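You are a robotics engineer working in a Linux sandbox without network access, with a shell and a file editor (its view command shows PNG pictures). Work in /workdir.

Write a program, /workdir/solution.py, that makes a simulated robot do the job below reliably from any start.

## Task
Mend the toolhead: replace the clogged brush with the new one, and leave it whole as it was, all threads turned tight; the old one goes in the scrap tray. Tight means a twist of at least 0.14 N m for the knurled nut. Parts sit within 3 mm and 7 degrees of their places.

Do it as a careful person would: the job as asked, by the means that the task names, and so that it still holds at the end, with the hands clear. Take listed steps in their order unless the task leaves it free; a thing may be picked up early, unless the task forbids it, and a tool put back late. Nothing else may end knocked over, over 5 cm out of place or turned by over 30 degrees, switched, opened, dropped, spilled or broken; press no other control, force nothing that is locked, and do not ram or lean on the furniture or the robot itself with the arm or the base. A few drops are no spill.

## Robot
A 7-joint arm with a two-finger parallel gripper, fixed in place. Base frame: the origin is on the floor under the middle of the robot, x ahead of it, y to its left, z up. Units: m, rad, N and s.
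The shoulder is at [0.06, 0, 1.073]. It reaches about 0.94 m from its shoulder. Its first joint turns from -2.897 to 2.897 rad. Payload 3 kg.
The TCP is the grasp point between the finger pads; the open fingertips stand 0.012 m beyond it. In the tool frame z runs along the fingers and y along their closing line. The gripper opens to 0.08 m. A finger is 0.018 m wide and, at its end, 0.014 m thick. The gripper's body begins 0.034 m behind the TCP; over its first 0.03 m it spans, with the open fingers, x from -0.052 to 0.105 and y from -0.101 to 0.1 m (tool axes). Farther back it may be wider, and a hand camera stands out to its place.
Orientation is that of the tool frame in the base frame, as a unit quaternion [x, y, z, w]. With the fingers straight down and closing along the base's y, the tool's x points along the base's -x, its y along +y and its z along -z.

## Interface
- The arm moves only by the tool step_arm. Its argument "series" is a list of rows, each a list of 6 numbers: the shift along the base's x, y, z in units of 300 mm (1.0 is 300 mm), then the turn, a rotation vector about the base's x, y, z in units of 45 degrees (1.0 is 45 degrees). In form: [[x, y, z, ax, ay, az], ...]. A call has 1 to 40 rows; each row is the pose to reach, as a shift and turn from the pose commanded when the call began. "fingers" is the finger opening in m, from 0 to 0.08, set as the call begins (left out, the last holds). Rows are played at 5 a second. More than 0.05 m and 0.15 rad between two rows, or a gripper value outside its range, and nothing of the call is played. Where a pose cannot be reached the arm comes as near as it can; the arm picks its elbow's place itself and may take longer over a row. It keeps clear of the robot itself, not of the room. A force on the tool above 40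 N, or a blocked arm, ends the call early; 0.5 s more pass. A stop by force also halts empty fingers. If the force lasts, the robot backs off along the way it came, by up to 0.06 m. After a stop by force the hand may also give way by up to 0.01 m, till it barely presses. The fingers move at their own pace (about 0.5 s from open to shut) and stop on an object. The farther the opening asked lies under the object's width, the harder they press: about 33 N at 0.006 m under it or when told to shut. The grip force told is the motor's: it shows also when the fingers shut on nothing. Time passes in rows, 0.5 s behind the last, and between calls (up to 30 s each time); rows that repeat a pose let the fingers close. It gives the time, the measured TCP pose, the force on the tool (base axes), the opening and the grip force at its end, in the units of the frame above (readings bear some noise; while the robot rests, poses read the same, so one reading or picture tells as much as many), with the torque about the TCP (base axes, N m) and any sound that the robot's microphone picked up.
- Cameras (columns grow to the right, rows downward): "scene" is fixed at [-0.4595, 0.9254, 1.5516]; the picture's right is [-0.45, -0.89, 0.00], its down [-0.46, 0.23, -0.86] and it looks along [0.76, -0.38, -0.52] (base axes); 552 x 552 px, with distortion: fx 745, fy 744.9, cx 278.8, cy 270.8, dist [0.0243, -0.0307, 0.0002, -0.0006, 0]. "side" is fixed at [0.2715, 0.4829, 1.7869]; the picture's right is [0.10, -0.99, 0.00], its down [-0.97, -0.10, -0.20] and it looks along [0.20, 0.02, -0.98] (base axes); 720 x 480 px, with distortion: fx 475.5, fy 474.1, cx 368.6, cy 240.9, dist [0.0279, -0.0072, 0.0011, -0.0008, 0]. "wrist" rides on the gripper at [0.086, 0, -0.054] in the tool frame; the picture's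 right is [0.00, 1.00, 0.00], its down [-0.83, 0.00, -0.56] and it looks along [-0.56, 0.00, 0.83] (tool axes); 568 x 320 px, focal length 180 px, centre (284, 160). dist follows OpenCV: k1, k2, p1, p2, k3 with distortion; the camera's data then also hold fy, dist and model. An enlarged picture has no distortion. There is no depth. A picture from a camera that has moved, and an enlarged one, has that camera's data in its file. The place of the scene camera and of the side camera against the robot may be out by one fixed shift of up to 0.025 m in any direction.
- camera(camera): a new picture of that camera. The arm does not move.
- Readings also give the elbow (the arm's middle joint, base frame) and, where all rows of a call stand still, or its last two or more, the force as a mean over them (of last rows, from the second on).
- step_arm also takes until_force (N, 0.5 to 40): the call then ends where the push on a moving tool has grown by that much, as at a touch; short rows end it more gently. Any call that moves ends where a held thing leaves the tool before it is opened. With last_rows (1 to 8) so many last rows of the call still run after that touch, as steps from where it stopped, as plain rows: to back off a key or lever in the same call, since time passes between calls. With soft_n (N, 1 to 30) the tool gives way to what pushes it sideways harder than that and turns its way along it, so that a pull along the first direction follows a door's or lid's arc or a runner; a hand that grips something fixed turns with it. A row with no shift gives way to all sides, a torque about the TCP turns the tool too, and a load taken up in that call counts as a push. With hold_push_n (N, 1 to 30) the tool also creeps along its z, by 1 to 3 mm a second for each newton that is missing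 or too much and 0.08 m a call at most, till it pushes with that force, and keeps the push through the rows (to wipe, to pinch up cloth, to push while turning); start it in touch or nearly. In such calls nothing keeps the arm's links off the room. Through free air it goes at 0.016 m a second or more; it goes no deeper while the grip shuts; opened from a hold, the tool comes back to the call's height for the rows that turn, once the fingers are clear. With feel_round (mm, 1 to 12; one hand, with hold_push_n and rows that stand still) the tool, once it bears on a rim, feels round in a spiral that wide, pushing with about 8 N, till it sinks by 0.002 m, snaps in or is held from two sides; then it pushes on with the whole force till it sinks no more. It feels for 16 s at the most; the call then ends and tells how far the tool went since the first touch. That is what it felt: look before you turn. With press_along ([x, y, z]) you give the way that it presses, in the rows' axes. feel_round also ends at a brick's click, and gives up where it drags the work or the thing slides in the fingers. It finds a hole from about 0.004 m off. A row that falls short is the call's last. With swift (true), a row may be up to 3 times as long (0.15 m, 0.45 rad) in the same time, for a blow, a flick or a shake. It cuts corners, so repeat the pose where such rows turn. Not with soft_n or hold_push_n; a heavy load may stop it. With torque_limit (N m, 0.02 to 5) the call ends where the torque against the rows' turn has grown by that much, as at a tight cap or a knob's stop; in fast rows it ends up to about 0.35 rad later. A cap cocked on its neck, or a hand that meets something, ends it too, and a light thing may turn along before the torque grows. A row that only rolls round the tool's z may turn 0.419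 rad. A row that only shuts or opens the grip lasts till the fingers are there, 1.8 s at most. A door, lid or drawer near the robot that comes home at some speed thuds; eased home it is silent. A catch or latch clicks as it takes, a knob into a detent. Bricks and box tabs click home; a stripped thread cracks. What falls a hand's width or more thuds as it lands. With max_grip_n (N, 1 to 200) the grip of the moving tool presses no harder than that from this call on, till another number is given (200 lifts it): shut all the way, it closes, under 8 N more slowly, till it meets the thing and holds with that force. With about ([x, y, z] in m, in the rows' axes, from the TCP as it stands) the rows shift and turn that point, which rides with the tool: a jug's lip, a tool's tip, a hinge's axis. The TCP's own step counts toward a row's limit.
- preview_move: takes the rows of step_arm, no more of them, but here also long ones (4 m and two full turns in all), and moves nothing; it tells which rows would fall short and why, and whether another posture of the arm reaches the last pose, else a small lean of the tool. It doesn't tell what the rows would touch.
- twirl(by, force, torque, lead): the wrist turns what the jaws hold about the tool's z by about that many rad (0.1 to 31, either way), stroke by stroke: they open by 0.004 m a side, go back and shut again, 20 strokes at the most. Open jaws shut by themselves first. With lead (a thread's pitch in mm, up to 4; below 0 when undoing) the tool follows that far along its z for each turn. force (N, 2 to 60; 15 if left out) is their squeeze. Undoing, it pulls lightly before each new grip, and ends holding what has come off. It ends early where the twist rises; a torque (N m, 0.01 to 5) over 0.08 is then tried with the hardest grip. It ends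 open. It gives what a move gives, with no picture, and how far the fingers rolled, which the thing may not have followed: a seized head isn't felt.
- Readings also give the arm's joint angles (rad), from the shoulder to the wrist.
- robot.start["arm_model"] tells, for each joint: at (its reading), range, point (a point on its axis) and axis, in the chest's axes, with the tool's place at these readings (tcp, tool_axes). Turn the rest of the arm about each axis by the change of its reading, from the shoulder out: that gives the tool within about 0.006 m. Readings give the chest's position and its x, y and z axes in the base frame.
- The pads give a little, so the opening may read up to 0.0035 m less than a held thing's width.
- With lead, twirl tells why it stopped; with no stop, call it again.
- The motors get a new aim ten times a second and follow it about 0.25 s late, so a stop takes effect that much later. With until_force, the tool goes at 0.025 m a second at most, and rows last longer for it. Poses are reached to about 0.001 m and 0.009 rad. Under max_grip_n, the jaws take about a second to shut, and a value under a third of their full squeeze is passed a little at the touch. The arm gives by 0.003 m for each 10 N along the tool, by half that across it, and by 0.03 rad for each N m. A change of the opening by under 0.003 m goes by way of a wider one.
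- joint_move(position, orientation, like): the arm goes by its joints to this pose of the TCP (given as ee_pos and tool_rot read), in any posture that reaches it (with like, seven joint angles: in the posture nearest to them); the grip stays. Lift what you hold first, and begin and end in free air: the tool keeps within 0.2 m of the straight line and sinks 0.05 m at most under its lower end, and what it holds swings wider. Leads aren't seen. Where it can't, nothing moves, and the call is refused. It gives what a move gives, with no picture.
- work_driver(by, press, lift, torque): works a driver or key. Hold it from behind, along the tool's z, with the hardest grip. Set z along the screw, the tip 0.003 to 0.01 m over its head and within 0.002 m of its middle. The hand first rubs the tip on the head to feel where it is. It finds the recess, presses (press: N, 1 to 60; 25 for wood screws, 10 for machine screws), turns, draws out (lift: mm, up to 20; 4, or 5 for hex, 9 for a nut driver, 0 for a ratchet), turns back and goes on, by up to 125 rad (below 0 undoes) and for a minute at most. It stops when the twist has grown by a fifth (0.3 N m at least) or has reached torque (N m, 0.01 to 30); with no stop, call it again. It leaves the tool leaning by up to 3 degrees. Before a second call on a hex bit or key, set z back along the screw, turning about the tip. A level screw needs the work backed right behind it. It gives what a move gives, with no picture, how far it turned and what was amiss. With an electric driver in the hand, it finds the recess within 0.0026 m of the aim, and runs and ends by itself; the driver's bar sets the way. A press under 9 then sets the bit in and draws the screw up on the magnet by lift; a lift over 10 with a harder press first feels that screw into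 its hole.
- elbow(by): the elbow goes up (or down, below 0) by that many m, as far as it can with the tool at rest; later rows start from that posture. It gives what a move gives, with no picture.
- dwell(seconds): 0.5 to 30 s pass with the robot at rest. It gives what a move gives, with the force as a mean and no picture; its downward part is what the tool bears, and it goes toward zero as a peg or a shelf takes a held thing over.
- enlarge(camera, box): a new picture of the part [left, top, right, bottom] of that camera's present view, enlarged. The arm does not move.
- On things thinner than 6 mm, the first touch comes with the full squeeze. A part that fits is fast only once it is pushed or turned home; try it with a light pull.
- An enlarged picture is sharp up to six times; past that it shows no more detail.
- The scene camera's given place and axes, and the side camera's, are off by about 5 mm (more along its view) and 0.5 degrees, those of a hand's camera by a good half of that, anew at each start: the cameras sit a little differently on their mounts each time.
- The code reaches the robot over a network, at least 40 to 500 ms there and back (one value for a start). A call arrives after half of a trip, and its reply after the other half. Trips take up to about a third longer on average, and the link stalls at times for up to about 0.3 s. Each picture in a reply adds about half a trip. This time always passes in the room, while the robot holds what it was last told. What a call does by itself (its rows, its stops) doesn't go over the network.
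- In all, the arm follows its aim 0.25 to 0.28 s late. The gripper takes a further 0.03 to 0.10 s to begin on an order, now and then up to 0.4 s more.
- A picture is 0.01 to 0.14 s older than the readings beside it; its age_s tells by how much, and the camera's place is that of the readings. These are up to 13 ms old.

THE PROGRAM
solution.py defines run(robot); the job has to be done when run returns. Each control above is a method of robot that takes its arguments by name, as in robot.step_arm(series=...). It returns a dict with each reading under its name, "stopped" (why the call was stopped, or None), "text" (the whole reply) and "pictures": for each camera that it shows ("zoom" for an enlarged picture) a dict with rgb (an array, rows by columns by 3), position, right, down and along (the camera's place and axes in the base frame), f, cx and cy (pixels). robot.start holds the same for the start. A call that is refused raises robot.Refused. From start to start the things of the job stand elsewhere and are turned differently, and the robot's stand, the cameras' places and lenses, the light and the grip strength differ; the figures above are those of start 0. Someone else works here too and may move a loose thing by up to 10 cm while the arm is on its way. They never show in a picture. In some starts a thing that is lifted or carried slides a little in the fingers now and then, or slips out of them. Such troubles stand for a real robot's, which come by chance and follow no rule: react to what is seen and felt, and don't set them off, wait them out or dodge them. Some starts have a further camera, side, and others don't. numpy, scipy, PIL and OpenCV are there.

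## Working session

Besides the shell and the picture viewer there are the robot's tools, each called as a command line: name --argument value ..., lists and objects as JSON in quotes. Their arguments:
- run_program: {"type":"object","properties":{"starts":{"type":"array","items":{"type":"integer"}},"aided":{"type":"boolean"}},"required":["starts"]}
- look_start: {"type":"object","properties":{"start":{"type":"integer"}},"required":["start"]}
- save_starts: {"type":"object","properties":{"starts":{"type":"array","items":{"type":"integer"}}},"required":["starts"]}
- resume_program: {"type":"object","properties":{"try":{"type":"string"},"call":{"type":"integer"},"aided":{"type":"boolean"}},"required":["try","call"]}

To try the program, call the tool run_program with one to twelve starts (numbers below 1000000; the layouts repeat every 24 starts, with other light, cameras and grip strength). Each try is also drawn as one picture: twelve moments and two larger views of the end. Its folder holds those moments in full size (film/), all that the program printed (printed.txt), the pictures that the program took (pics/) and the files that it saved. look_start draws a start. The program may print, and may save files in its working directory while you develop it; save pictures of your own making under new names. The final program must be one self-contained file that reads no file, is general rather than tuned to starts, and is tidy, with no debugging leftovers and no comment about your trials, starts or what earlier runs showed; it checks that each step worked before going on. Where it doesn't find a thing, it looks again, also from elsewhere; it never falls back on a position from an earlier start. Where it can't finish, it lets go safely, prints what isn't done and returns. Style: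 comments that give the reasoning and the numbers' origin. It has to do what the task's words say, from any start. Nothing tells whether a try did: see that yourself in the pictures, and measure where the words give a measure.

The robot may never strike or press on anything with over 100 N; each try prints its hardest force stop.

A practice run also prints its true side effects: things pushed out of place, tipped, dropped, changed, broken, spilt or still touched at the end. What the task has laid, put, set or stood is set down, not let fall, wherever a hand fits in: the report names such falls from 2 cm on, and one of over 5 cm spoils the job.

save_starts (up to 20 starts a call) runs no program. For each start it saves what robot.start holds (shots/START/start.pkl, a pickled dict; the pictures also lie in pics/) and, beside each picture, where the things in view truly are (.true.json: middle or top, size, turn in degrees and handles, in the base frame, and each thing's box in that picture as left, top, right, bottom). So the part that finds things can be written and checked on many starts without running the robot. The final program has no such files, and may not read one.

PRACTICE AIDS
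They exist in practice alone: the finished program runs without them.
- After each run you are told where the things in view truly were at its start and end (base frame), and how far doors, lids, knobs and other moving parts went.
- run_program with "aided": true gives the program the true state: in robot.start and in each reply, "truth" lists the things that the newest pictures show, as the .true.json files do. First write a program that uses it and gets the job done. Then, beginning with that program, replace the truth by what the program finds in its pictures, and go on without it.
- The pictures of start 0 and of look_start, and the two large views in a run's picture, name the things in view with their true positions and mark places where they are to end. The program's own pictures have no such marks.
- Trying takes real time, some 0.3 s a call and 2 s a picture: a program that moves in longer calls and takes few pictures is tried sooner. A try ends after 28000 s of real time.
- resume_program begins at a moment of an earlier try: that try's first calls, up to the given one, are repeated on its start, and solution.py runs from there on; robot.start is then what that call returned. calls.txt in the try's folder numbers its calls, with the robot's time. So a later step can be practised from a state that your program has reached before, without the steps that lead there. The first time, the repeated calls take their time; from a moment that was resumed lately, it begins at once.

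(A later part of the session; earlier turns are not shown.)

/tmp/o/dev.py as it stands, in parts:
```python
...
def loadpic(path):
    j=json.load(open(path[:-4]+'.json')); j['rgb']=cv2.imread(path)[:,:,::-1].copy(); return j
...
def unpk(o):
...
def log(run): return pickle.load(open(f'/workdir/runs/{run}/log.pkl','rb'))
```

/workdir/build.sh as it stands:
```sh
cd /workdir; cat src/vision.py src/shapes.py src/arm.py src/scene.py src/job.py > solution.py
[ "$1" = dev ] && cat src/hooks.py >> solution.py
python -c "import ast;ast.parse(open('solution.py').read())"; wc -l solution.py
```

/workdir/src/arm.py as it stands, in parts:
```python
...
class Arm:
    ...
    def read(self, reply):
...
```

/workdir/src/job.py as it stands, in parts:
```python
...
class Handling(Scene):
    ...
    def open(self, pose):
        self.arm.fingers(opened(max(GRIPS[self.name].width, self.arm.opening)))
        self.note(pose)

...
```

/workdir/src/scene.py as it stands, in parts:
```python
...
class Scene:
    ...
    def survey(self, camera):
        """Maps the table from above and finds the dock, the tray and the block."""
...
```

```bash
cd /workdir; cat src/vision.py
```

```text
"""Mends the toolhead: the clogged brush goes in the scrap tray, and the new one takes its place.

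From the bottom up the toolhead is a body that stands loose in a dock, the brush, a rubber buffer and a brass
sleeve on the brush's collar, a knurled nut, and a clear cap that snaps on. The job:

    1. cap off and nut off, each stood on a bare spot of the table
    2. buffer and sleeve from the old brush onto the new one, which stands in its block
    3. old brush laid in the tray, new brush into the body
    4. nut on and tight, cap on and tried with a pull

Everything is found with the wrist camera, by fitting the outlines of simple shapes to the edges in its pictures.
The program keeps a pose for each thing, looks again before each grip and after each release, and chooses each
step from that state. So a part that is moved or slips is searched for, and the work goes on from there.
"""
import copy
from contextlib import suppress
from dataclasses import dataclass
from functools import partial

import cv2
import numpy as np
from scipy import ndimage
from scipy.spatial.transform import Rotation as Rot

MM = 0.001
UP = np.array([0.0, 0.0, 1.0])


def heading(yaw):
    return np.array([np.cos(yaw), np.sin(yaw), 0.0])


def turn(axis, angle):
    """Rotation matrix about the x, y or z axis."""
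    return Rot.from_euler(axis, angle).as_matrix()


def wrap(angle):
    return (angle + np.pi) % (2 * np.pi) - np.pi


# ---------------------------------------------------------------------------------------------
# Shapes. A shape is a list of pieces along its own z; sizes are given in mm.
# ---------------------------------------------------------------------------------------------

SQUARE = np.column_stack([np.interp(np.arange(65) / 16, range(5), c) for c in ([1, -1, -1, 1, 1], [1, 1, -1, -1, 1])])
ROUND = np.array([heading(a)[:2] for a in np.linspace(0, 2 * np.pi, 41)])
ALONG = np.linspace(0, 1, 11)[:, None]


class Piece:
    """A box (a, b: half sides) or a cone (a, b: radii at z0 and z1), its axis at (x, y).

    'solid' pieces hide what lies behind them; 'lines' names the edges that show in pictures:
    b(ottom), t(op) and s(ides).
    """

    def __init__(self, kind, a, b, z0, z1, x=0.0, y=0.0, bore=0.0, solid=True, lines="bts"):
        self.kind, self.solid, self.lines = kind, solid, lines
        self.a, self.b, self.z0, self.z1, self.bore = a * MM, b * MM, z0 * MM, z1 * MM, bore * MM
        self.centre = np.array([x * MM, y * MM, 0.0])

    def rim(self, z, radius):
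        """A closed chain of points round the piece at height z."""
        flat = SQUARE * [self.a, self.b] if self.kind == "box" else ROUND * radius
        return np.c_[flat, np.full(len(flat), z)] + self.centre

    def edges(self, eye):
        """Short segments (starts, ends) along the edges, as seen from eye in the shape's frame."""
        foot, top = self.rim(self.z0, self.a), self.rim(self.z1, self.b)
        chains = [chain for key, chain in (("b", foot), ("t", top)) if key in self.lines]
        if "s" in self.lines and self.kind == "box":
            chains += [foot[k] + ALONG * (top[k] - foot[k]) for k in range(0, 64, 16)]
        elif "s" in self.lines:
            # The outline of a cone runs where the line of sight grazes it.
            e = eye - self.centre
            r_eye = self.a + (self.b - self.a) * (e[2] - self.z0) / (self.z1 - self.z0)
            graze = np.arccos(np.clip(r_eye / max(np.hypot(e[0], e[1]), 1e-6), -1, 1))
            for side in (graze, -graze):
                d = heading(np.arctan2(e[1], e[0]) + side)
                low, high = self.a * d + self.z0 * UP, self.b * d + self.z1 * UP
                chains.append(self.centre + low + ALONG * (high - low))
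        chains = chains or [np.zeros((1, 3))]
        return np.vstack([c[:-1] for c in chains]), np.vstack([c[1:] for c in chains])

    def gaps(self, points):
        """How far each point is from the piece, taken as a box or a rod; 0 inside it."""
        p = np.abs(points - self.centre - (self.z0 + self.z1) / 2 * UP)
        across = p[:, :2] - [self.a, self.b] if self.kind == "box" else np.hypot(p[:, :1], p[:, 1:2]) - self.a
        return np.linalg.norm(np.maximum(np.c_[across, p[:, 2] - (self.z1 - self.z0) / 2], 0), axis=1)

    def hides(self, points, eye):
        """Which points lie behind this piece. It is shrunk a little, so as not to hide its own edges."""
        skin = 0.25 * MM
        p = points - self.centre
        d = eye - points
        d = np.where(np.abs(d) < 1e-9, 1e-9, d)
        ends = (np.array([self.z0 + skin, self.z1 - skin])[:, None] - p[:, 2]) / d[:, 2]
        enter, leave = np.maximum(ends.min(0), 0), np.minimum(ends.max(0), 1)
        if self.kind == "box":
            for k, half in enumerate((self.a - skin, self.b - skin)):
                ends = (np.array([-half, half])[:, None] - p[:, k]) / d[:, k]
                enter, leave = np.maximum(enter, ends.min(0)), np.minimum(leave, ends.max(0))
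            return enter < leave
        nearest = np.minimum(np.maximum(-(p * d)[:, :2].sum(1) / (d * d)[:, :2].sum(1), enter), leave)
        off_axis = [np.linalg.norm((p + d * t[:, None])[:, :2], axis=1) for t in (nearest, enter, leave)]
        radius = self.a + (self.b - self.a) * (p[:, 2] + d[:, 2] * nearest - self.z0) / (self.z1 - self.z0)
        return (enter < leave) & (off_axis[0] < radius - skin) & (np.maximum(*off_axis[1:]) > self.bore + skin)


def box(half_x, half_y, z0, z1, **more):
    return Piece("box", half_x, half_y, z0, z1, **more)


def cone(r0, r1, z0, z1, **more):
    return Piece("cone", r0, r1, z0, z1, **more)


def rod(r, z0, z1, **more):
    return Piece("cone", r, r, z0, z1, **more)


def circle(r, z, **more):
    return Piece("cone", r, r, z - 1, z, solid=False, lines="t", **more)


def raised(shape, height):
    """The shape, that many mm up its axis."""
    pieces = [copy.copy(piece) for piece in shape]
    for piece in pieces:
        piece.z0, piece.z1 = piece.z0 + height * MM, piece.z1 + height * MM
    return pieces


def rims(shape, pose):
    """Points round the foot and the top of each piece of a shape: one array a piece."""
    return [pose.out(np.vstack([piece.rim(piece.z0, piece.a), piece.rim(piece.z1, piece.b)])) for piece in shape]


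class Pose:
    """A frame: its origin p and its axes R (columns)."""

    def __init__(self, p, R=np.eye(3)):
        self.p, self.R = np.array(p, float), np.array(R, float)

    def __mul__(self, other):
        return Pose(self.p + self.R @ other.p, self.R @ other.R)

    def inverse(self):
        return Pose(-self.R.T @ self.p, self.R.T)

    def out(self, points):
        return np.asarray(points) @ self.R.T + self.p

    def into(self, points):
        return (np.asarray(points) - self.p) @ self.R

    def moved(self, shift):
        return Pose(self.p + shift, self.R)

    def turned(self, yaw, point):
        """Turned about the plumb line through that point."""
        return Pose(point, turn("z", yaw)) * self.moved(-point)

    def varied(self, change):
        """Shifted by change[:3] and turned by the rotation vector change[3:], in its own axes."""
        return self * Pose(change[:3], cv2.Rodrigues(np.array(change[3:6], float))[0])

    @property
    def axis(self):
        return self.R[:, 2]

    @property
    def yaw(self):
        return np.arctan2(self.R[1, 0], self.R[0, 0])


def standing(x, y, z, yaw=0.0):
    return Pose([x, y, z], turn("z", yaw))


def hidden(points, eye, bodies):
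    """Which points the bodies, a list of (shape, pose), hide from the eye."""
    out = np.zeros(len(points), bool)
    for shape, pose in bodies:
        p, e = pose.into(points), pose.into(eye)
        for piece in shape:
            if piece.solid:
                out |= piece.hides(p, e)
    return out


# ---------------------------------------------------------------------------------------------
# Pictures of the wrist camera
# ---------------------------------------------------------------------------------------------

# The camera's nominal place on the tool (columns: right, down, along), from the robot's data.
MOUNT = Pose([0.086, 0.0, -0.054], np.array([[0, 1, 0], [-0.8269, 0, -0.5623], [-0.5623, 0, 0.8269]]).T)
PALM = 34 * MM      # behind the TCP


def fingers_shape(opening):
    """The fingers and the palm in the tool frame, a little oversize, to blank them out of pictures."""
    half = opening / MM / 2
    shape = [box(16, 104, -70, -33.5)]
    for side in (-1, 1):
        shape.append(box(10.5, 8.5, -12, 13, y=side * (half + 7.5)))
        shape.append(box(12, 14, -40, -8, y=side * (half + 15)))
    return shape


class View:
    """One picture with its camera. 'error' is the mount's error (shift, rotation vector)."""

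    def __init__(self, picture, opening, error):
        axes = np.array([picture["right"], picture["down"], picture["along"]], float).T
        self.given = Pose(picture["position"], Rot.from_matrix(axes).as_matrix())
        self.tool = self.given * Pose(MOUNT.p, Rot.from_matrix(MOUNT.R).as_matrix()).inverse()
        self.camera = self.given.varied(error)
        self.hand = (fingers_shape(opening), self.tool)
        self.f = picture["f"]
        self.centre = np.array([picture["cx"], picture["cy"]]) - 0.5   # OpenCV counts from pixel middles
        self.rgb = picture["rgb"].astype(np.float32)
        self.size = np.array(self.rgb.shape[1::-1])
        # Edges are judged against the picture's own brightness, which differs with the light.
        self.image = cv2.GaussianBlur(self.rgb, (0, 0), 0.7) / max(np.median(self.rgb.max(2)), 40)
        self.fields = {}

    def project(self, points, camera=None):
        q = (camera or self.camera).into(points)
        return q[..., :2] / np.maximum(q[..., 2:], 0.01) * self.f + self.centre

    def scale(self, point):
        """Pixels per m at that point."""
        return self.f / max(self.camera.into(point)[2], 0.02)

    def inside(self, uv, margin=2):
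        return ((uv > margin) & (uv < self.size - 1 - margin)).all(-1)

    def sample(self, image, uv):
        uv = uv.astype(np.float32)
        return cv2.remap(image, uv[..., 0], uv[..., 1], cv2.INTER_LINEAR, borderMode=cv2.BORDER_REPLICATE)

    def uncovered(self, bodies):
        """A picture that is 0 where the hand or these bodies are, and 1 elsewhere."""
        mask = np.ones(self.rgb.shape[:2], np.float32)
        for shape, pose in [self.hand, *bodies]:
            for points in rims(shape, pose):
                corners = np.clip(self.project(points), -3000, 3000).round().astype(np.int32)
                cv2.fillConvexPoly(mask, cv2.convexHull(corners), 0)
        return mask

    def field(self, blur):
        """The edges, smeared by blur pixels. The doubled angle keeps their direction and drops their sign."""
        blur = 1.3 ** np.round(np.log(max(blur, 0.6)) / np.log(1.3))
        if blur not in self.fields:
            gx = cv2.Sobel(self.image, cv2.CV_32F, 1, 0) / 8
            gy = cv2.Sobel(self.image, cv2.CV_32F, 0, 1) / 8
            xx, xy, yy = (gx * gx).sum(2), (gx * gy).sum(2), (gy * gy).sum(2)
            field = np.dstack([xx - yy, 2 * xy]) / (xx + yy + EDGE ** 2)[..., None]
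            self.fields[blur] = cv2.GaussianBlur(field, (0, 0), blur) * np.float32(blur)
        return self.fields[blur]

    def meet(self, uv, z):
        """Where the rays through these pixels meet the level z."""
        rays = np.c_[(np.atleast_2d(uv) - self.centre) / self.f, np.ones(len(np.atleast_2d(uv)))] @ self.camera.R.T
        return self.camera.p + rays * ((z - self.camera.p[2]) / rays[:, 2])[:, None]


def segments(shape, pose, eye):
    """Starts and ends of all edge segments of a shape, in the base frame."""
    local = pose.into(eye)
    parts = [piece.edges(local) for piece in shape]
    return pose.out(np.vstack([p[0] for p in parts])), pose.out(np.vstack([p[1] for p in parts]))


def outline(view, shape, pose, others=()):
    """The edges that should show: (indices, points, pixels, normals in the picture, lengths in pixels)."""
    eye = view.camera.p
    starts, ends = segments(shape, pose, eye)
    points = (starts + ends) / 2
    uv = view.project(points)
    along = view.project(ends) - view.project(starts)
    length = np.linalg.norm(along, axis=1)
    seen = view.inside(uv) & (length > 0.05) & ~hidden(points, eye, [(shape, pose), view.hand, *others])
    k = np.flatnonzero(seen)
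    return k, points[k], uv[k], along[k, ::-1] * [1, -1] / length[k, None], length[k]


# A step of this share of the picture's brightness per pixel counts as half an edge; grain is about 0.01.
EDGE = 0.035


def scan(view, shape, poses, shifts, grain, others=()):
    """Tries each pose with each shift, and gives the score of all: how well the outline lies on edges.

    grain is the spacing of the trials (m); the edges are smeared that wide, so none falls between two.
    """
    field = view.field(0.6 * grain * view.scale(poses[0].p))
    scores = np.zeros((len(poses), len(shifts)))
    for i, pose in enumerate(poses):
        _, points, _, n, length = outline(view, shape, pose, others)
        if len(points) < 10:
            continue
        uv = view.project(points[None] + shifts[:, None])
        match = (view.sample(field, uv) * np.c_[n[:, 0] ** 2 - n[:, 1] ** 2, 2 * n[:, 0] * n[:, 1]]).sum(2)
        scores[i] = (match * view.inside(uv)) @ length / length.sum()
    return scores


def nearest_edges(view, uv, normals, reach):
    """For each outline point the offset (pixels) of the best edge within reach, and its strength (0 to 1)."""
    steps = np.arange(-np.ceil(reach) - 1, np.ceil(reach) + 1.1, 0.5)
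    tangents = normals[:, ::-1] * [1, -1]
    line = uv[:, None] + steps[None, :, None] * normals[:, None]
    profile = sum(view.sample(view.image, line + s * tangents[:, None]) for s in (-1.2, 0, 1.2)) / 3
    slope = np.linalg.norm(profile[:, 2:] - profile[:, :-2], axis=2)
    at, mid, before, after = steps[2:-2], slope[:, 1:-1], slope[:, :-2], slope[:, 2:]
    strength = mid ** 2 / (mid ** 2 + EDGE ** 2) * (mid >= before) * (mid > after)
    best = (strength * mid ** 0.25 * np.exp(-(at / reach) ** 2)).argmax(1)
    k = np.arange(len(uv)), best
    vertex = 0.5 * (before[k] - after[k]) / np.minimum(before[k] - 2 * mid[k] + after[k], -1e-9)
    return at[best] + 0.5 * np.clip(vertex, -0.5, 0.5), strength[k]


def match(view, shape, pose, reach, others=()):
    """Pairs the outline with the picture's edges: (indices, edge pixels, normals, weights)."""
    k, _, uv, normals, length = outline(view, shape, pose, others)
    if len(k) == 0:
        return k, uv, normals, length
    offset, strength = nearest_edges(view, uv, normals, max(reach * view.scale(pose.p), 1.5))
    return k, uv + offset[:, None] * normals, normals, strength * length / 10


def support(views, shape, pose, others=()):
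    """The share of the outline that has an edge right under it: within 0.6 mm, as the shapes are no truer."""
    found, whole = 0.0, 1e-9
    for view in views:
        _, _, uv, normals, length = outline(view, shape, pose, others)
        if len(uv):
            scale = view.scale(pose.p)
            offset, strength = nearest_edges(view, uv, normals, max(0.8 * MM * scale, 1.5))
            found += (strength * (np.abs(offset) < max(0.6 * MM * scale, 0.9))) @ length / scale
            whole += length.sum() / scale
    # A sliver at a picture's border would fit anywhere, so half of the thing has to be in the frame to count in full.
    framed = max(view.inside(view.project(np.vstack(rims(shape, pose)))).mean() for view in views)
    return found / whole * min(2 * framed, 1)


def solve(views, pairs, model, start, prior, spread):
    """Robust least squares: the parameters that lay the outline on its paired edges.

    model(parameters) gives (shape, pose, mount error or None); spread is how far each may lie from prior.
    """
    def misses(parameters):
        shape, pose, error = model(parameters)
        out = []
        for view, (k, edges, normals, _) in zip(views, pairs):
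            camera = view.camera if error is None else view.given.varied(error)
            starts, ends = segments(shape, pose, camera.p)
            out.append(((view.project((starts[k] + ends[k]) / 2, camera) - edges) * normals).sum(1))
        return np.concatenate(out)

    weights = np.concatenate([p[3] for p in pairs])
    x = np.array(start, float)
    slopes = None
    for _ in range(6):
        miss = misses(x)
        if len(miss) == 0:
            break
        if slopes is None:
            slopes = np.column_stack([(misses(x + 0.01 * s) - miss) / 0.01 for s in np.diag(spread)])
        width = max(1.5 * np.median(np.abs(miss)), 0.7)
        w = weights / (1 + (miss / width) ** 2) ** 2
        normal = slopes.T @ (slopes * w[:, None]) + np.eye(len(x))
        x -= spread * np.linalg.solve(normal, slopes.T @ (w * miss) + (x - prior) / spread)
    return x


def refine(views, model, start, spread, others=(), reaches=(2 * MM, 1.2 * MM, 0.7 * MM, 0.5 * MM)):
    """Draws the model onto the edges, looking less far each round. Gives parameters and support."""
    x, spread = np.array(start, float), np.array(spread, float)
    for reach in reaches:
        shape, pose, error = model(x)
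        if error is not None:
            for view in views:
                view.camera = view.given.varied(error)
        pairs = [match(view, shape, pose, reach, others) for view in views]
        x = solve(views, pairs, model, x, np.array(start, float), spread)
    return x, support(views, *model(x)[:2], others)


def grid(half, step):
    """Level shifts out to half, as an array of vectors."""
    line = np.arange(-round(half / step), round(half / step) + 1) * step
    return np.array([[x, y, 0.0] for x in line for y in line])
```

```bash
cd /workdir; mkdir -p old/src_v2h && cp src/*.py old/src_v2h/; bash build.sh; awk 'length>120' solution.py | wc -l; grep -n -i 'start [0-9]\|trial\|debug\|TODO\|pickle\|open(' solution.py | head -20; python -m pyflakes solution.py 2>&1 | head
```

```text
2018 solution.py
0
297:    grain is the spacing of the trials (m); the edges are smeared that wide, so none falls between two.
602:    trials = [placed([0, 0, 0, 0, 0, yaw]) for yaw in yaws]
603:    scores = sum(scan(view, shape, trials, shifts, grain, others) for view in views)
1609:    def open(self, pose):
1614:        self.open(pose)
1750:            self.open(arm.pose * self.held)
1813:            self.open(self.seat("nut").moved(THREAD * min(stroke / 5, 1) * UP))
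python3.13: No module named pyflakes
```

run_program --starts '[168,169,170,171,172,173,174,175,176,177,178,179]'

```text
start 168: the program ran to its end; ended at 1403 s after 640 calls; force stops 0; side effects: none; picture: runs/039_start168/film.png
truly, at the start (base frame, m): new brush middle [0.364, 0.485, 0.806], turned -29.0 degrees; knurled nut middle [0.474, 0.474, 0.834], turned -45.0 degrees; storage cap middle [0.474, 0.474, 0.849], turned -45.0 degrees; clogged brush middle [0.474, 0.474, 0.832], turned -45.0 degrees; scrap tray top [0.754, 0.394, 0.744], turned -15.0 degrees
truly, at the end (base frame, m): new brush middle [0.473, 0.475, 0.832], turned -68.0 degrees; knurled nut middle [0.473, 0.474, 0.834], turned -60.0 degrees; storage cap middle [0.473, 0.474, 0.849], turned -55.0 degrees; clogged brush middle [0.75, 0.395, 0.752], turned 101.0 degrees; scrap tray top [0.755, 0.394, 0.744], turned -15.0 degrees; scrap tray middle [0.755, 0.394, 0.755], turned -15.0 degrees; toolhead body middle [0.473, 0.474, 0.783], turned -44.0 degrees; leaflet middle [0.563, 0.721, 0.873], turned -54.0 degrees; brush block middle [0.333, 0.502, 0.766], turned -29.0 degrees
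Trouble: the dock could not be measured
Trouble: the dock could not be measured
Trouble: the dock could not be measured
Trouble: the dock could not be measured
Trouble: the dock could not be measured
Trouble: the dock could not be measured
Trouble: the dock could not be measured
Trouble: the dock could not be measured
Trouble: the dock could not be measured
Trouble: the dock could not be measured
Trouble: the fingers missed the nut
The toolhead is mended, and the old brush is in the tray.

start 169: the program ran to its end; ended at 932 s after 481 calls; force stops 0; side effects: none; picture: runs/039_start169/film.png
truly, at the start (base frame, m): new brush middle [0.297, 0.768, 0.806], turned -56.0 degrees; knurled nut middle [0.474, 0.615, 0.834], turned -45.0 degrees; storage cap middle [0.474, 0.615, 0.849], turned -45.0 degrees; clogged brush middle [0.474, 0.615, 0.832], turned -45.0 degrees; scrap tray top [0.695, 0.425, 0.744], turned -37.0 degrees
truly, at the end (base frame, m): new brush middle [0.475, 0.615, 0.832], turned -53.0 degrees; knurled nut middle [0.474, 0.615, 0.834], turned -2.0 degrees; storage cap middle [0.474, 0.615, 0.849], turned -24.0 degrees; clogged brush middle [0.675, 0.436, 0.752], turned 155.0 degrees; scrap tray top [0.669, 0.446, 0.744], turned -46.0 degrees; scrap tray middle [0.669, 0.446, 0.755], turned -46.0 degrees; toolhead body middle [0.474, 0.615, 0.783], turned -45.0 degrees
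Trouble: a part slipped from the fingers
The toolhead is mended, and the old brush is in the tray.

start 170: the program ran to its end; ended at 759 s after 403 calls; force stops 0; side effects: none; picture: runs/039_start170/film.png
truly, at the start (base frame, m): new brush middle [0.406, 0.696, 0.806], turned -13.0 degrees; knurled nut middle [0.438, 0.509, 0.834], turned -45.0 degrees; storage cap middle [0.438, 0.509, 0.849], turned -45.0 degrees; clogged brush middle [0.438, 0.509, 0.832], turned -45.0 degrees; scrap tray top [0.559, 0.382, 0.744], turned -18.0 degrees
truly, at the end (base frame, m): new brush middle [0.438, 0.509, 0.832], turned -23.0 degrees; knurled nut middle [0.438, 0.508, 0.834], turned -26.0 degrees; storage cap middle [0.438, 0.508, 0.849], turned -65.0 degrees; clogged brush middle [0.557, 0.375, 0.752], turned 117.0 degrees; scrap tray top [0.56, 0.377, 0.744], turned -17.0 degrees; scrap tray middle [0.56, 0.377, 0.755], turned -17.0 degrees; toolhead body middle [0.438, 0.508, 0.783], turned -45.0 degrees; brush block middle [0.372, 0.704, 0.766], turned -13.0 degrees
The toolhead is mended, and the old brush is in the tray.

start 171: the program ran to its end; ended at 749 s after 393 calls; force stops 0; side effects: none; picture: runs/039_start171/film.png
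truly, at the start (base frame, m): new brush middle [0.47, 0.591, 0.806], turned -57.0 degrees; knurled nut middle [0.474, 0.474, 0.834], turned -45.0 degrees; storage cap middle [0.474, 0.474, 0.849], turned -45.0 degrees; clogged brush middle [0.474, 0.474, 0.832], turned -45.0 degrees; scrap tray top [0.544, 0.29, 0.744], turned -23.0 degrees; scrap tray middle [0.544, 0.29, 0.755], turned -23.0 degrees; toolhead body middle [0.474, 0.474, 0.783], turned -45.0 degrees
truly, at the end (base frame, m): new brush middle [0.474, 0.474, 0.832], turned -53.0 degrees; knurled nut middle [0.474, 0.474, 0.834], turned -42.0 degrees; storage cap middle [0.474, 0.474, 0.849], turned -51.0 degrees; clogged brush middle [0.541, 0.291, 0.752], turned 77.0 degrees; scrap tray top [0.544, 0.29, 0.744], turned -23.0 degrees; scrap tray middle [0.544, 0.29, 0.755], turned -23.0 degrees; toolhead body middle [0.474, 0.474, 0.783], turned -45.0 degrees; brush block middle [0.451, 0.621, 0.766], turned -57.0 degrees
The toolhead is mended, and the old brush is in the tray.

start 172: the program ran to its end; ended at 949 s after 418 calls; force stops 0; side effects: none; picture: runs/039_start172/film.png
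truly, at the start (base frame, m): new brush middle [0.453, 0.61, 0.806], turned -50.0 degrees; knurled nut middle [0.58, 0.58, 0.834], turned -45.0 degrees; storage cap middle [0.58, 0.58, 0.849], turned -45.0 degrees; clogged brush middle [0.58, 0.58, 0.832], turned -45.0 degrees; scrap tray top [0.776, 0.434, 0.744], turned -17.0 degrees; brush block middle [0.43, 0.637, 0.766], turned -50.0 degrees
truly, at the end (base frame, m): new brush middle [0.58, 0.579, 0.832], turned -17.0 degrees; knurled nut middle [0.58, 0.58, 0.834], turned -12.0 degrees; storage cap middle [0.58, 0.58, 0.849], turned 177.0 degrees; clogged brush middle [0.775, 0.438, 0.752], turned 81.0 degrees; scrap tray top [0.777, 0.434, 0.744], turned -17.0 degrees; scrap tray middle [0.777, 0.434, 0.755], turned -17.0 degrees; toolhead body middle [0.58, 0.58, 0.783], turned -44.0 degrees; brush block middle [0.43, 0.637, 0.766], turned -50.0 degrees
The toolhead is mended, and the old brush is in the tray.

start 173: the program ran to its end; ended at 810 s after 404 calls; force stops 0; side effects: none; picture: runs/039_start173/film.png
truly, at the start (base frame, m): new brush middle [0.434, 0.784, 0.806], turned -40.0 degrees; knurled nut middle [0.509, 0.58, 0.834], turned -45.0 degrees; storage cap middle [0.509, 0.58, 0.849], turned -45.0 degrees; clogged brush middle [0.509, 0.58, 0.832], turned -45.0 degrees; scrap tray top [0.703, 0.353, 0.744], turned -22.0 degrees
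truly, at the end (base frame, m): new brush middle [0.508, 0.579, 0.832], turned -45.0 degrees; knurled nut middle [0.509, 0.579, 0.834], turned -78.0 degrees; storage cap middle [0.509, 0.579, 0.849], turned -156.0 degrees; clogged brush middle [0.706, 0.361, 0.752], turned 59.0 degrees; scrap tray top [0.704, 0.354, 0.744], turned -22.0 degrees; scrap tray middle [0.704, 0.354, 0.755], turned -22.0 degrees; toolhead body middle [0.509, 0.579, 0.783], turned -45.0 degrees; leaflet middle [0.726, 0.662, 0.873], turned -46.0 degrees
The toolhead is mended, and the old brush is in the tray.

start 174: the program ran to its end; ended at 826 s after 412 calls; force stops 0; side effects: none; picture: runs/039_start174/film.png
truly, at the start (base frame, m): new brush middle [0.396, 0.672, 0.806], turned -34.0 degrees; knurled nut middle [0.544, 0.615, 0.834], turned -45.0 degrees; storage cap middle [0.544, 0.615, 0.849], turned -45.0 degrees; clogged brush middle [0.544, 0.615, 0.832], turned -45.0 degrees; scrap tray top [0.62, 0.39, 0.744], turned -57.0 degrees
truly, at the end (base frame, m): new brush middle [0.544, 0.615, 0.832], turned -25.0 degrees; knurled nut middle [0.544, 0.615, 0.834], turned -27.0 degrees; storage cap middle [0.544, 0.615, 0.849], turned -35.0 degrees; clogged brush middle [0.618, 0.392, 0.752], turned 40.0 degrees; scrap tray top [0.62, 0.39, 0.744], turned -57.0 degrees; scrap tray middle [0.62, 0.39, 0.755], turned -57.0 degrees; toolhead body middle [0.544, 0.615, 0.783], turned -44.0 degrees; brush block middle [0.366, 0.691, 0.766], turned -34.0 degrees
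The toolhead is mended, and the old brush is in the tray.

start 175: the program ran to its end; ended at 821 s after 429 calls; force stops 0; side effects: none; picture: runs/039_start175/film.png
truly, at the start (base frame, m): new brush middle [0.579, 0.628, 0.806], turned -23.0 degrees; knurled nut middle [0.58, 0.509, 0.834], turned -45.0 degrees; storage cap middle [0.58, 0.509, 0.849], turned -45.0 degrees; clogged brush middle [0.58, 0.509, 0.832], turned -45.0 degrees; scrap tray top [0.743, 0.33, 0.744], turned -34.0 degrees
truly, at the end (base frame, m): new brush middle [0.58, 0.509, 0.832], turned -18.0 degrees; knurled nut middle [0.579, 0.509, 0.834], turned -5.0 degrees; storage cap middle [0.579, 0.509, 0.849], turned -65.0 degrees; clogged brush middle [0.747, 0.335, 0.752], turned 37.0 degrees; scrap tray top [0.744, 0.333, 0.744], turned -34.0 degrees; scrap tray middle [0.744, 0.333, 0.755], turned -34.0 degrees; toolhead body middle [0.579, 0.509, 0.783], turned -45.0 degrees; brush block middle [0.547, 0.642, 0.766], turned -23.0 degrees; leaflet middle [0.757, 0.709, 0.873], turned -45.0 degrees
The toolhead is mended, and the old brush is in the tray.

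start 176: the program ran to its end; ended at 815 s after 396 calls; force stops 0; side effects: none; picture: runs/039_start176/film.png
truly, at the start (base frame, m): new brush middle [0.447, 0.751, 0.806], turned -40.0 degrees; knurled nut middle [0.474, 0.474, 0.834], turned -45.0 degrees; storage cap middle [0.474, 0.474, 0.849], turned -45.0 degrees; clogged brush middle [0.474, 0.474, 0.832], turned -45.0 degrees; scrap tray top [0.634, 0.336, 0.744], turned -64.0 degrees; scrap tray middle [0.634, 0.336, 0.755], turned -64.0 degrees; toolhead body middle [0.474, 0.474, 0.783], turned -45.0 degrees
truly, at the end (base frame, m): new brush middle [0.475, 0.474, 0.832], turned -51.0 degrees; knurled nut middle [0.474, 0.474, 0.834], turned -2.0 degrees; storage cap middle [0.474, 0.474, 0.849], turned -53.0 degrees; clogged brush middle [0.631, 0.339, 0.752], turned 40.0 degrees; scrap tray top [0.635, 0.336, 0.744], turned -64.0 degrees; scrap tray middle [0.635, 0.336, 0.755], turned -64.0 degrees; toolhead body middle [0.474, 0.474, 0.783], turned -45.0 degrees; leaflet middle [0.762, 0.624, 0.873], turned -49.0 degrees
The toolhead is mended, and the old brush is in the tray.

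start 177: the program ran to its end; ended at 949 s after 433 calls; force stops 0; side effects: none; picture: runs/039_start177/film.png
truly, at the start (base frame, m): new brush middle [0.365, 0.582, 0.806], turned -49.0 degrees; knurled nut middle [0.509, 0.438, 0.834], turned -45.0 degrees; storage cap middle [0.509, 0.438, 0.849], turned -45.0 degrees; clogged brush middle [0.509, 0.438, 0.832], turned -45.0 degrees; scrap tray top [0.738, 0.173, 0.744], turned -10.0 degrees; brush block middle [0.342, 0.609, 0.766], turned -49.0 degrees
truly, at the end (base frame, m): new brush middle [0.508, 0.44, 0.832], turned -57.0 degrees; knurled nut middle [0.509, 0.439, 0.834], turned -49.0 degrees; storage cap middle [0.509, 0.439, 0.849], turned -55.0 degrees; clogged brush middle [0.735, 0.176, 0.752], turned 116.0 degrees; scrap tray top [0.742, 0.178, 0.744], turned -8.0 degrees; scrap tray middle [0.742, 0.178, 0.755], turned -8.0 degrees; toolhead body middle [0.509, 0.439, 0.783], turned -45.0 degrees; leaflet middle [0.768, 0.51, 0.873], turned -45.0 degrees
Trouble: a part slipped from the fingers
The toolhead is mended, and the old brush is in the tray.

start 178: the program ran to its end; ended at 927 s after 394 calls; force stops 0; side effects: none; picture: runs/039_start178/film.png
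truly, at the start (base frame, m): new brush middle [0.326, 0.521, 0.806], turned -84.0 degrees; knurled nut middle [0.438, 0.438, 0.834], turned -45.0 degrees; storage cap middle [0.438, 0.438, 0.849], turned -45.0 degrees; clogged brush middle [0.438, 0.438, 0.832], turned -45.0 degrees; scrap tray top [0.672, 0.322, 0.744], turned -70.0 degrees; brush block middle [0.322, 0.555, 0.766], turned -84.0 degrees
truly, at the end (base frame, m): new brush middle [0.439, 0.437, 0.832], turned -87.0 degrees; knurled nut middle [0.438, 0.438, 0.834], turned -10.0 degrees; storage cap middle [0.438, 0.438, 0.849], turned -65.0 degrees; clogged brush middle [0.666, 0.324, 0.752], turned 52.0 degrees; scrap tray top [0.672, 0.322, 0.744], turned -70.0 degrees; scrap tray middle [0.672, 0.322, 0.755], turned -70.0 degrees; toolhead body middle [0.438, 0.438, 0.783], turned -45.0 degrees; brush block middle [0.322, 0.555, 0.766], turned -84.0 degrees
The toolhead is mended, and the old brush is in the tray.

start 179: the program ran to its end; ended at 940 s after 453 calls; force stops 0; side effects: none; picture: runs/039_start179/film.png
truly, at the start (base frame, m): new brush middle [0.449, 0.602, 0.806], turned -64.0 degrees; knurled nut middle [0.544, 0.544, 0.834], turned -45.0 degrees; storage cap middle [0.544, 0.544, 0.849], turned -45.0 degrees; clogged brush middle [0.544, 0.544, 0.832], turned -45.0 degrees; scrap tray top [0.793, 0.338, 0.744], turned -32.0 degrees
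truly, at the end (base frame, m): new brush middle [0.545, 0.546, 0.832], turned -63.0 degrees; knurled nut middle [0.544, 0.544, 0.834], turned -41.0 degrees; storage cap middle [0.544, 0.544, 0.849], turned -166.0 degrees; clogged brush middle [0.791, 0.342, 0.752], turned 55.0 degrees; scrap tray top [0.794, 0.338, 0.744], turned -32.0 degrees; scrap tray middle [0.794, 0.338, 0.755], turned -32.0 degrees; toolhead body middle [0.544, 0.544, 0.783], turned -45.0 degrees
The toolhead is mended, and the old brush is in the tray.
```

```bash
cd /workdir; cp solution.py old/solution_039.py; ls runs/039_start168 runs/039_start168/pics | head -60; head -50 runs/039_start168/calls.txt | cut -c1-160
```

```text
runs/039_start168:
calls.txt
film
film.png
pics
printed.txt
solution.py

runs/039_start168/pics:
000_scene.json
000_scene.png
000_side.json
000_side.png
000_wrist.json
000_wrist.png
003_wrist.json
003_wrist.png
006_wrist.json
006_wrist.png
008_wrist.json
008_wrist.png
011_zoom.json
011_zoom.png
013_zoom.json
013_zoom.png
016_zoom.json
016_zoom.png
018_zoom.json
018_zoom.png
021_zoom.json
021_zoom.png
023_zoom.json
023_zoom.png
024_wrist.json
024_wrist.png
032_wrist.json
032_wrist.png
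035_wrist.json
035_wrist.png
037_wrist.json
037_wrist.png
040_zoom.json
040_zoom.png
042_zoom.json
042_zoom.png
045_zoom.json
045_zoom.png
047_zoom.json
047_zoom.png
050_zoom.json
050_zoom.png
052_zoom.json
052_zoom.png
053_wrist.json
053_wrist.png
061_wrist.json
061_wrist.png
064_wrist.json
064_wrist.png
066_wrist.json
1 1.1 s step_arm
2 3.5 s step_arm
3 3.6 s camera
4 6.0 s step_arm
5 6.1 s camera
6 8.5 s step_arm
7 8.6 s camera
8 29.8 s step_arm
9 29.9 s enlarge
10 32.8 s step_arm
11 32.9 s enlarge
12 37.4 s step_arm
13 37.5 s enlarge
14 41.8 s step_arm
15 41.9 s enlarge
16 44.8 s step_arm
17 44.9 s enlarge
18 47.2 s step_arm
19 47.3 s enlarge
20 47.4 s camera
21 56.4 s step_arm
22 57.5 s elbow
23 58.3 s step_arm
24 63.1 s step_arm
25 67.9 s step_arm
26 68.0 s camera
27 70.3 s step_arm
28 70.4 s camera
29 72.7 s step_arm
30 72.8 s camera
31 94.2 s step_arm
32 94.3 s enlarge
33 97.2 s step_arm
34 97.3 s enlarge
35 101.8 s step_arm
36 101.9 s enlarge
37 106.2 s step_arm
38 106.2 s enlarge
39 109.1 s step_arm
40 109.2 s enlarge
41 112.5 s step_arm
42 112.6 s enlarge
43 112.8 s camera
44 123.4 s step_arm
45 124.5 s elbow
46 125.3 s step_arm
47 130.1 s step_arm
48 134.9 s step_arm
49 135.0 s camera
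50 137.3 s step_arm
```

View /workdir/runs/039_start168/film.png

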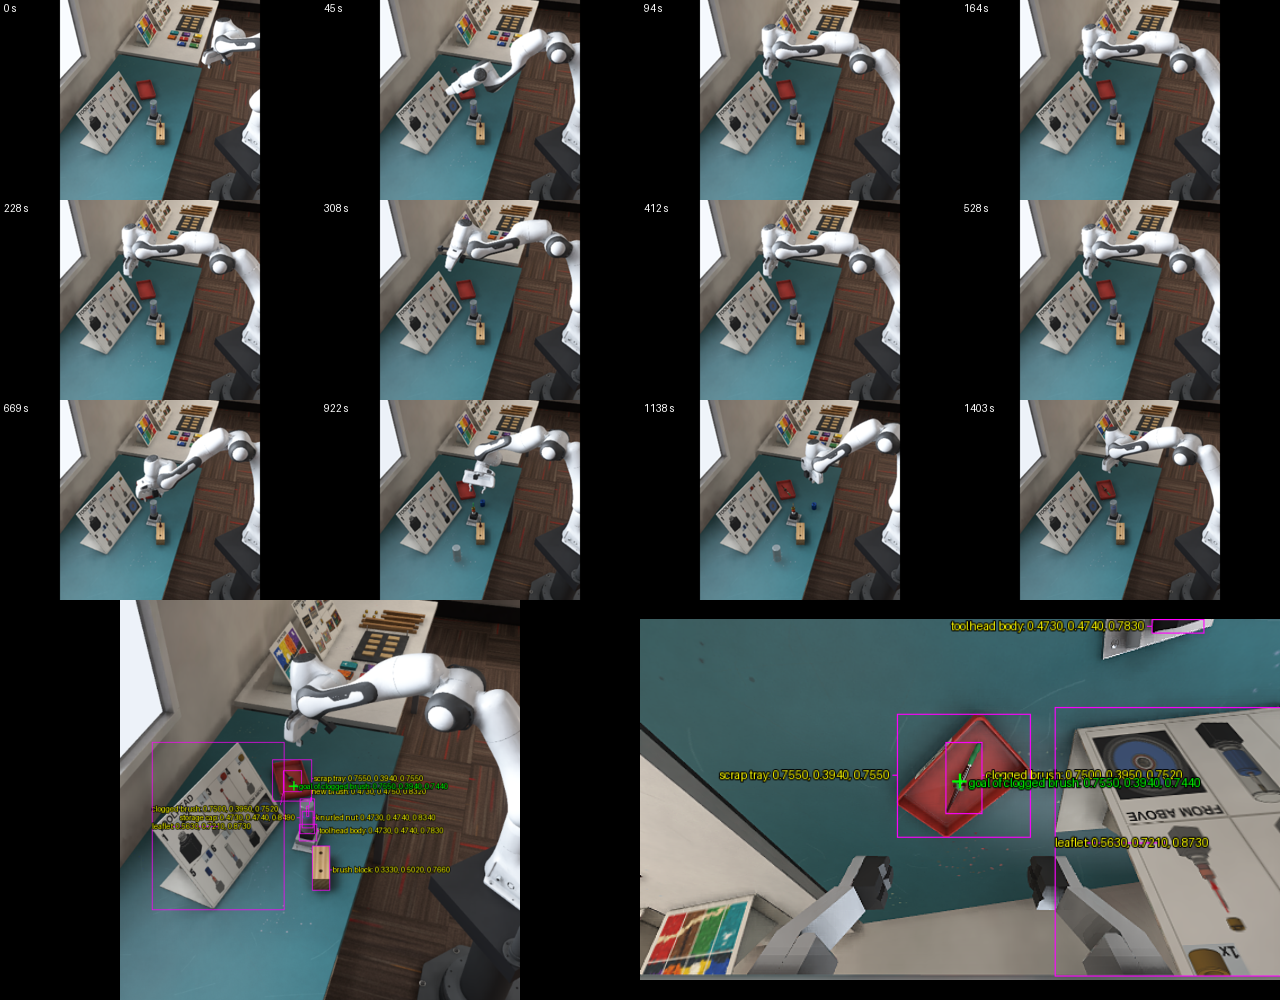

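```bash
cd /workdir; cat > /tmp/m.py <<'E'
import sys,cv2,numpy as np
fs=sys.argv[2:]; cols=int(sys.argv[1])
ims=[cv2.resize(cv2.imread(f),(568,320)) for f in fs]
for i,f in zip(ims,fs): cv2.putText(i,f.split('/')[-1],(3,16),0,.55,(255,255,255),1,cv2.LINE_AA)
ims+= [ims[0]*0]*(-len(ims)%cols)
cv2.imwrite('/tmp/v/a.png',np.vstack([np.hstack(ims[i:i+cols]) for i in range(0,len(ims),cols)]))
E
mkdir -p /tmp/v; P=runs/039_start168/pics; python /tmp/m.py 3 $P/003_wrist.png $P/006_wrist.png $P/008_wrist.png $P/011_zoom.png $P/013_zoom.png $P/016_zoom.png $P/018_zoom.png $P/021_zoom.png $P/023_zoom.png; ls $P | grep png | sed -n 95,125p | tr '\n' ' '
```

```text
243_wrist.png 245_wrist.png 247_zoom.png 249_zoom.png 252_zoom.png 254_zoom.png 256_zoom.png 258_zoom.png 259_wrist.png 265_wrist.png 267_wrist.png 270_wrist.png 272_zoom.png 274_zoom.png 276_zoom.png 278_zoom.png 280_zoom.png 282_zoom.png 283_wrist.png 286_wrist.png 287_zoom.png 306_wrist.png 307_zoom.png 312_zoom.png 318_zoom.png 322_wrist.png 323_zoom.png 388_wrist.png 389_zoom.png 395_zoom.png 403_zoom.png 
```

View /tmp/v/a.png

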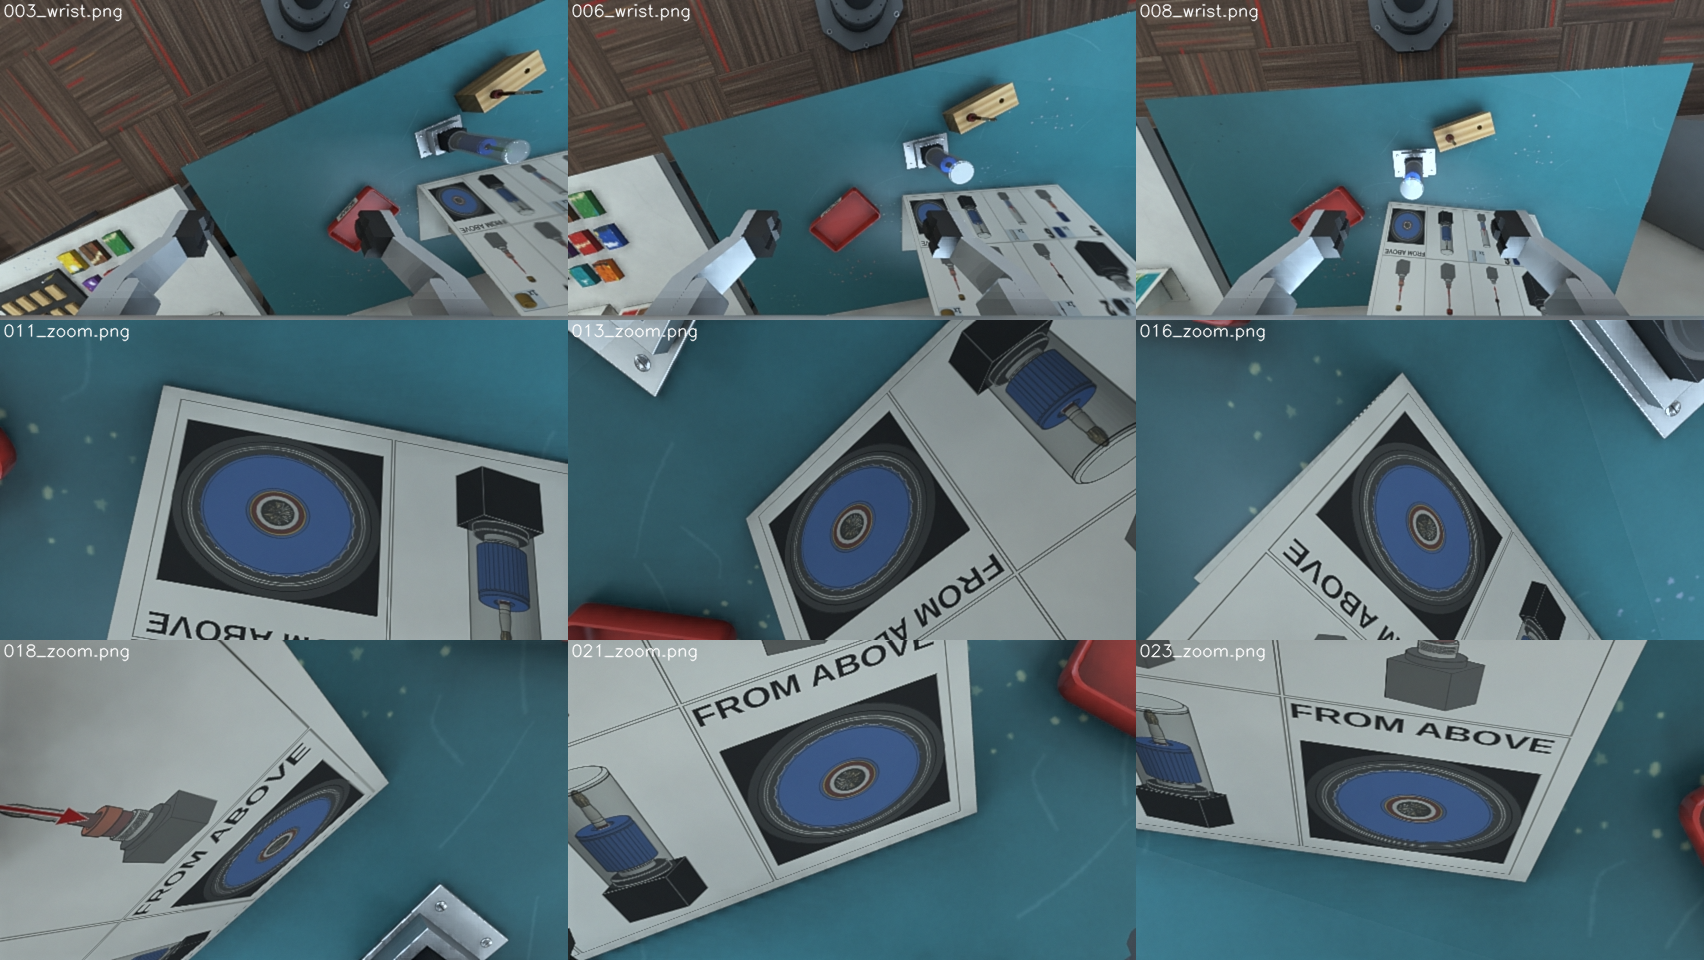

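```bash
cd /workdir; nproc; ls runs | awk -F_ '{print $1}' | uniq -c | tr '\n' ' '; cat runs/039_start168/pics/003_wrist.json | head -40 | tr -d '\n ' ; echo; ls runs/036_start114 runs/033_start12; cat sub.py
```

```text
2
      1 002       1 003       1 004       1 005       1 006       1 007       1 008       1 009       1 010       1 011       1 012       1 013       1 014       1 015       1 016      12 017       1 018       1 019       1 020       4 021       4 022      12 023       4 024      12 025       1 026       1 027      12 028      12 029       1 030      12 031      12 032      12 033       1 034      12 035      12 036      12 037      12 038      12 039 {"position":[0.5379,0.0763,1.1989],"right":[-0.354,0.9352,0.0009],"down":[0.8937,0.3381,0.295],"along":[0.2756,0.1052,-0.9555],"f":179.9,"cx":284.0,"cy":160.0,"age_s":0.031}
runs/033_start12:
calls.txt
film
film.png
log.pkl
log.txt
pics
printed.txt
sheet0.jpg
sheet1.jpg
sheet2.jpg
solution.py

runs/036_start114:
calls.txt
film
film.png
log.pkl
log.txt
pics
printed.txt
sheet0.jpg
sheet1.jpg
sheet2.jpg
solution.py
def sub(p, *pairs):
    s=open(p).read()
    for a,b in pairs:
        assert s.count(a)==1,(p,a,s.count(a))
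        s=s.replace(a,b)
    open(p,'w').write(s)
```

```bash
cd /workdir; cat > /tmp/s1.py <<'E'
import sys,glob,os,re; sys.path.insert(0,'/workdir')
exec(open('/workdir/dev.py').read())
D={}; docks={}
for run in sorted(os.listdir('runs')):
    if run[:3] not in ('031','032','033','035','036','037','038','039'): continue
    n=int(run.split('start')[1])
    if n in D: continue
    fs=sorted(glob.glob(f'runs/{run}/pics/*_wrist.png'))[1:4]
    if len(fs)<3 or int(os.path.basename(fs[2])[:3])>14: print('skip',run); continue
    D[n]=dict(run=run,pics=[loadpic(f) for f in fs])
    if os.path.exists(f'runs/{run}/log.pkl'):
        for k,name,o,tr in log(run):
            if k=='table':
                sh=o[2]; pl=unpk(o[3]); docks[n%24]=(sh,pl['dock'].p,pl['dock'].yaw)
for n in D: D[n]['shoulder'],D[n]['dock'],D[n]['yaw']=docks[n%24]
pickle.dump(D,open('/tmp/survey.pkl','wb')); print(len(D),{k:(v[0].round(2),v[1].round(3)) for k,v in docks.items()})
E
python /tmp/s1.py
```

```text
95 {0: (array([0.06, 0.  , 1.07]), array([0.474, 0.475, 0.739])), 3: (array([0.06, 0.  , 1.07]), array([0.473, 0.475, 0.74 ])), 4: (array([0.06, 0.  , 1.07]), array([0.58, 0.58, 0.74])), 5: (array([0.06, 0.  , 1.07]), array([0.508, 0.58 , 0.74 ])), 6: (array([ 0.06, -0.  ,  1.07]), array([0.544, 0.615, 0.74 ])), 7: (array([ 0.06, -0.  ,  1.07]), array([0.58, 0.51, 0.74])), 8: (array([ 0.06, -0.  ,  1.07]), array([0.473, 0.474, 0.74 ])), 9: (array([0.06, 0.  , 1.07]), array([0.51 , 0.439, 0.74 ])), 10: (array([0.06, 0.  , 1.07]), array([0.438, 0.438, 0.74 ])), 11: (array([0.06, 0.  , 1.07]), array([0.544, 0.545, 0.739])), 1: (array([ 0.06, -0.  ,  1.07]), array([0.475, 0.614, 0.74 ])), 2: (array([ 0.06, -0.  ,  1.07]), array([0.438, 0.509, 0.739])), 12: (array([0.06, 0.  , 1.07]), array([0.474, 0.544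, 0.74 ])), 13: (array([0.06, 0.  , 1.07]), array([0.58, 0.58, 0.74])), 14: (array([ 0.06, -0.  ,  1.07]), array([0.543, 0.616, 0.742])), 15: (array([0.06, 0.  , 1.07]), array([0.721, 0.05 , 0.74 ])), 16: (array([ 0.06, -0.  ,  1.07]), array([0.403, 0.615, 0.741])), 17: (array([0.06, 0.  , 1.07]), array([0.438, 0.58 , 0.741])), 18: (array([ 0.06, -0.  ,  1.07]), array([0.474, 0.545, 0.74 ])), 19: (array([0.06, 0.  , 1.07]), array([0.437, 0.508, 0.74 ])), 20: (array([0.06, 0.  , 1.07]), array([0.191, 0.614, 0.74 ])), 21: (array([0.06, 0.  , 1.07]), array([0.474, 0.545, 0.74 ])), 22: (array([0.06, 0.  , 1.07]), array([0.438, 0.509, 0.74 ])), 23: (array([0.06, 0.  , 1.07]), array([0.439, 0.651, 0.74 ]))}
```

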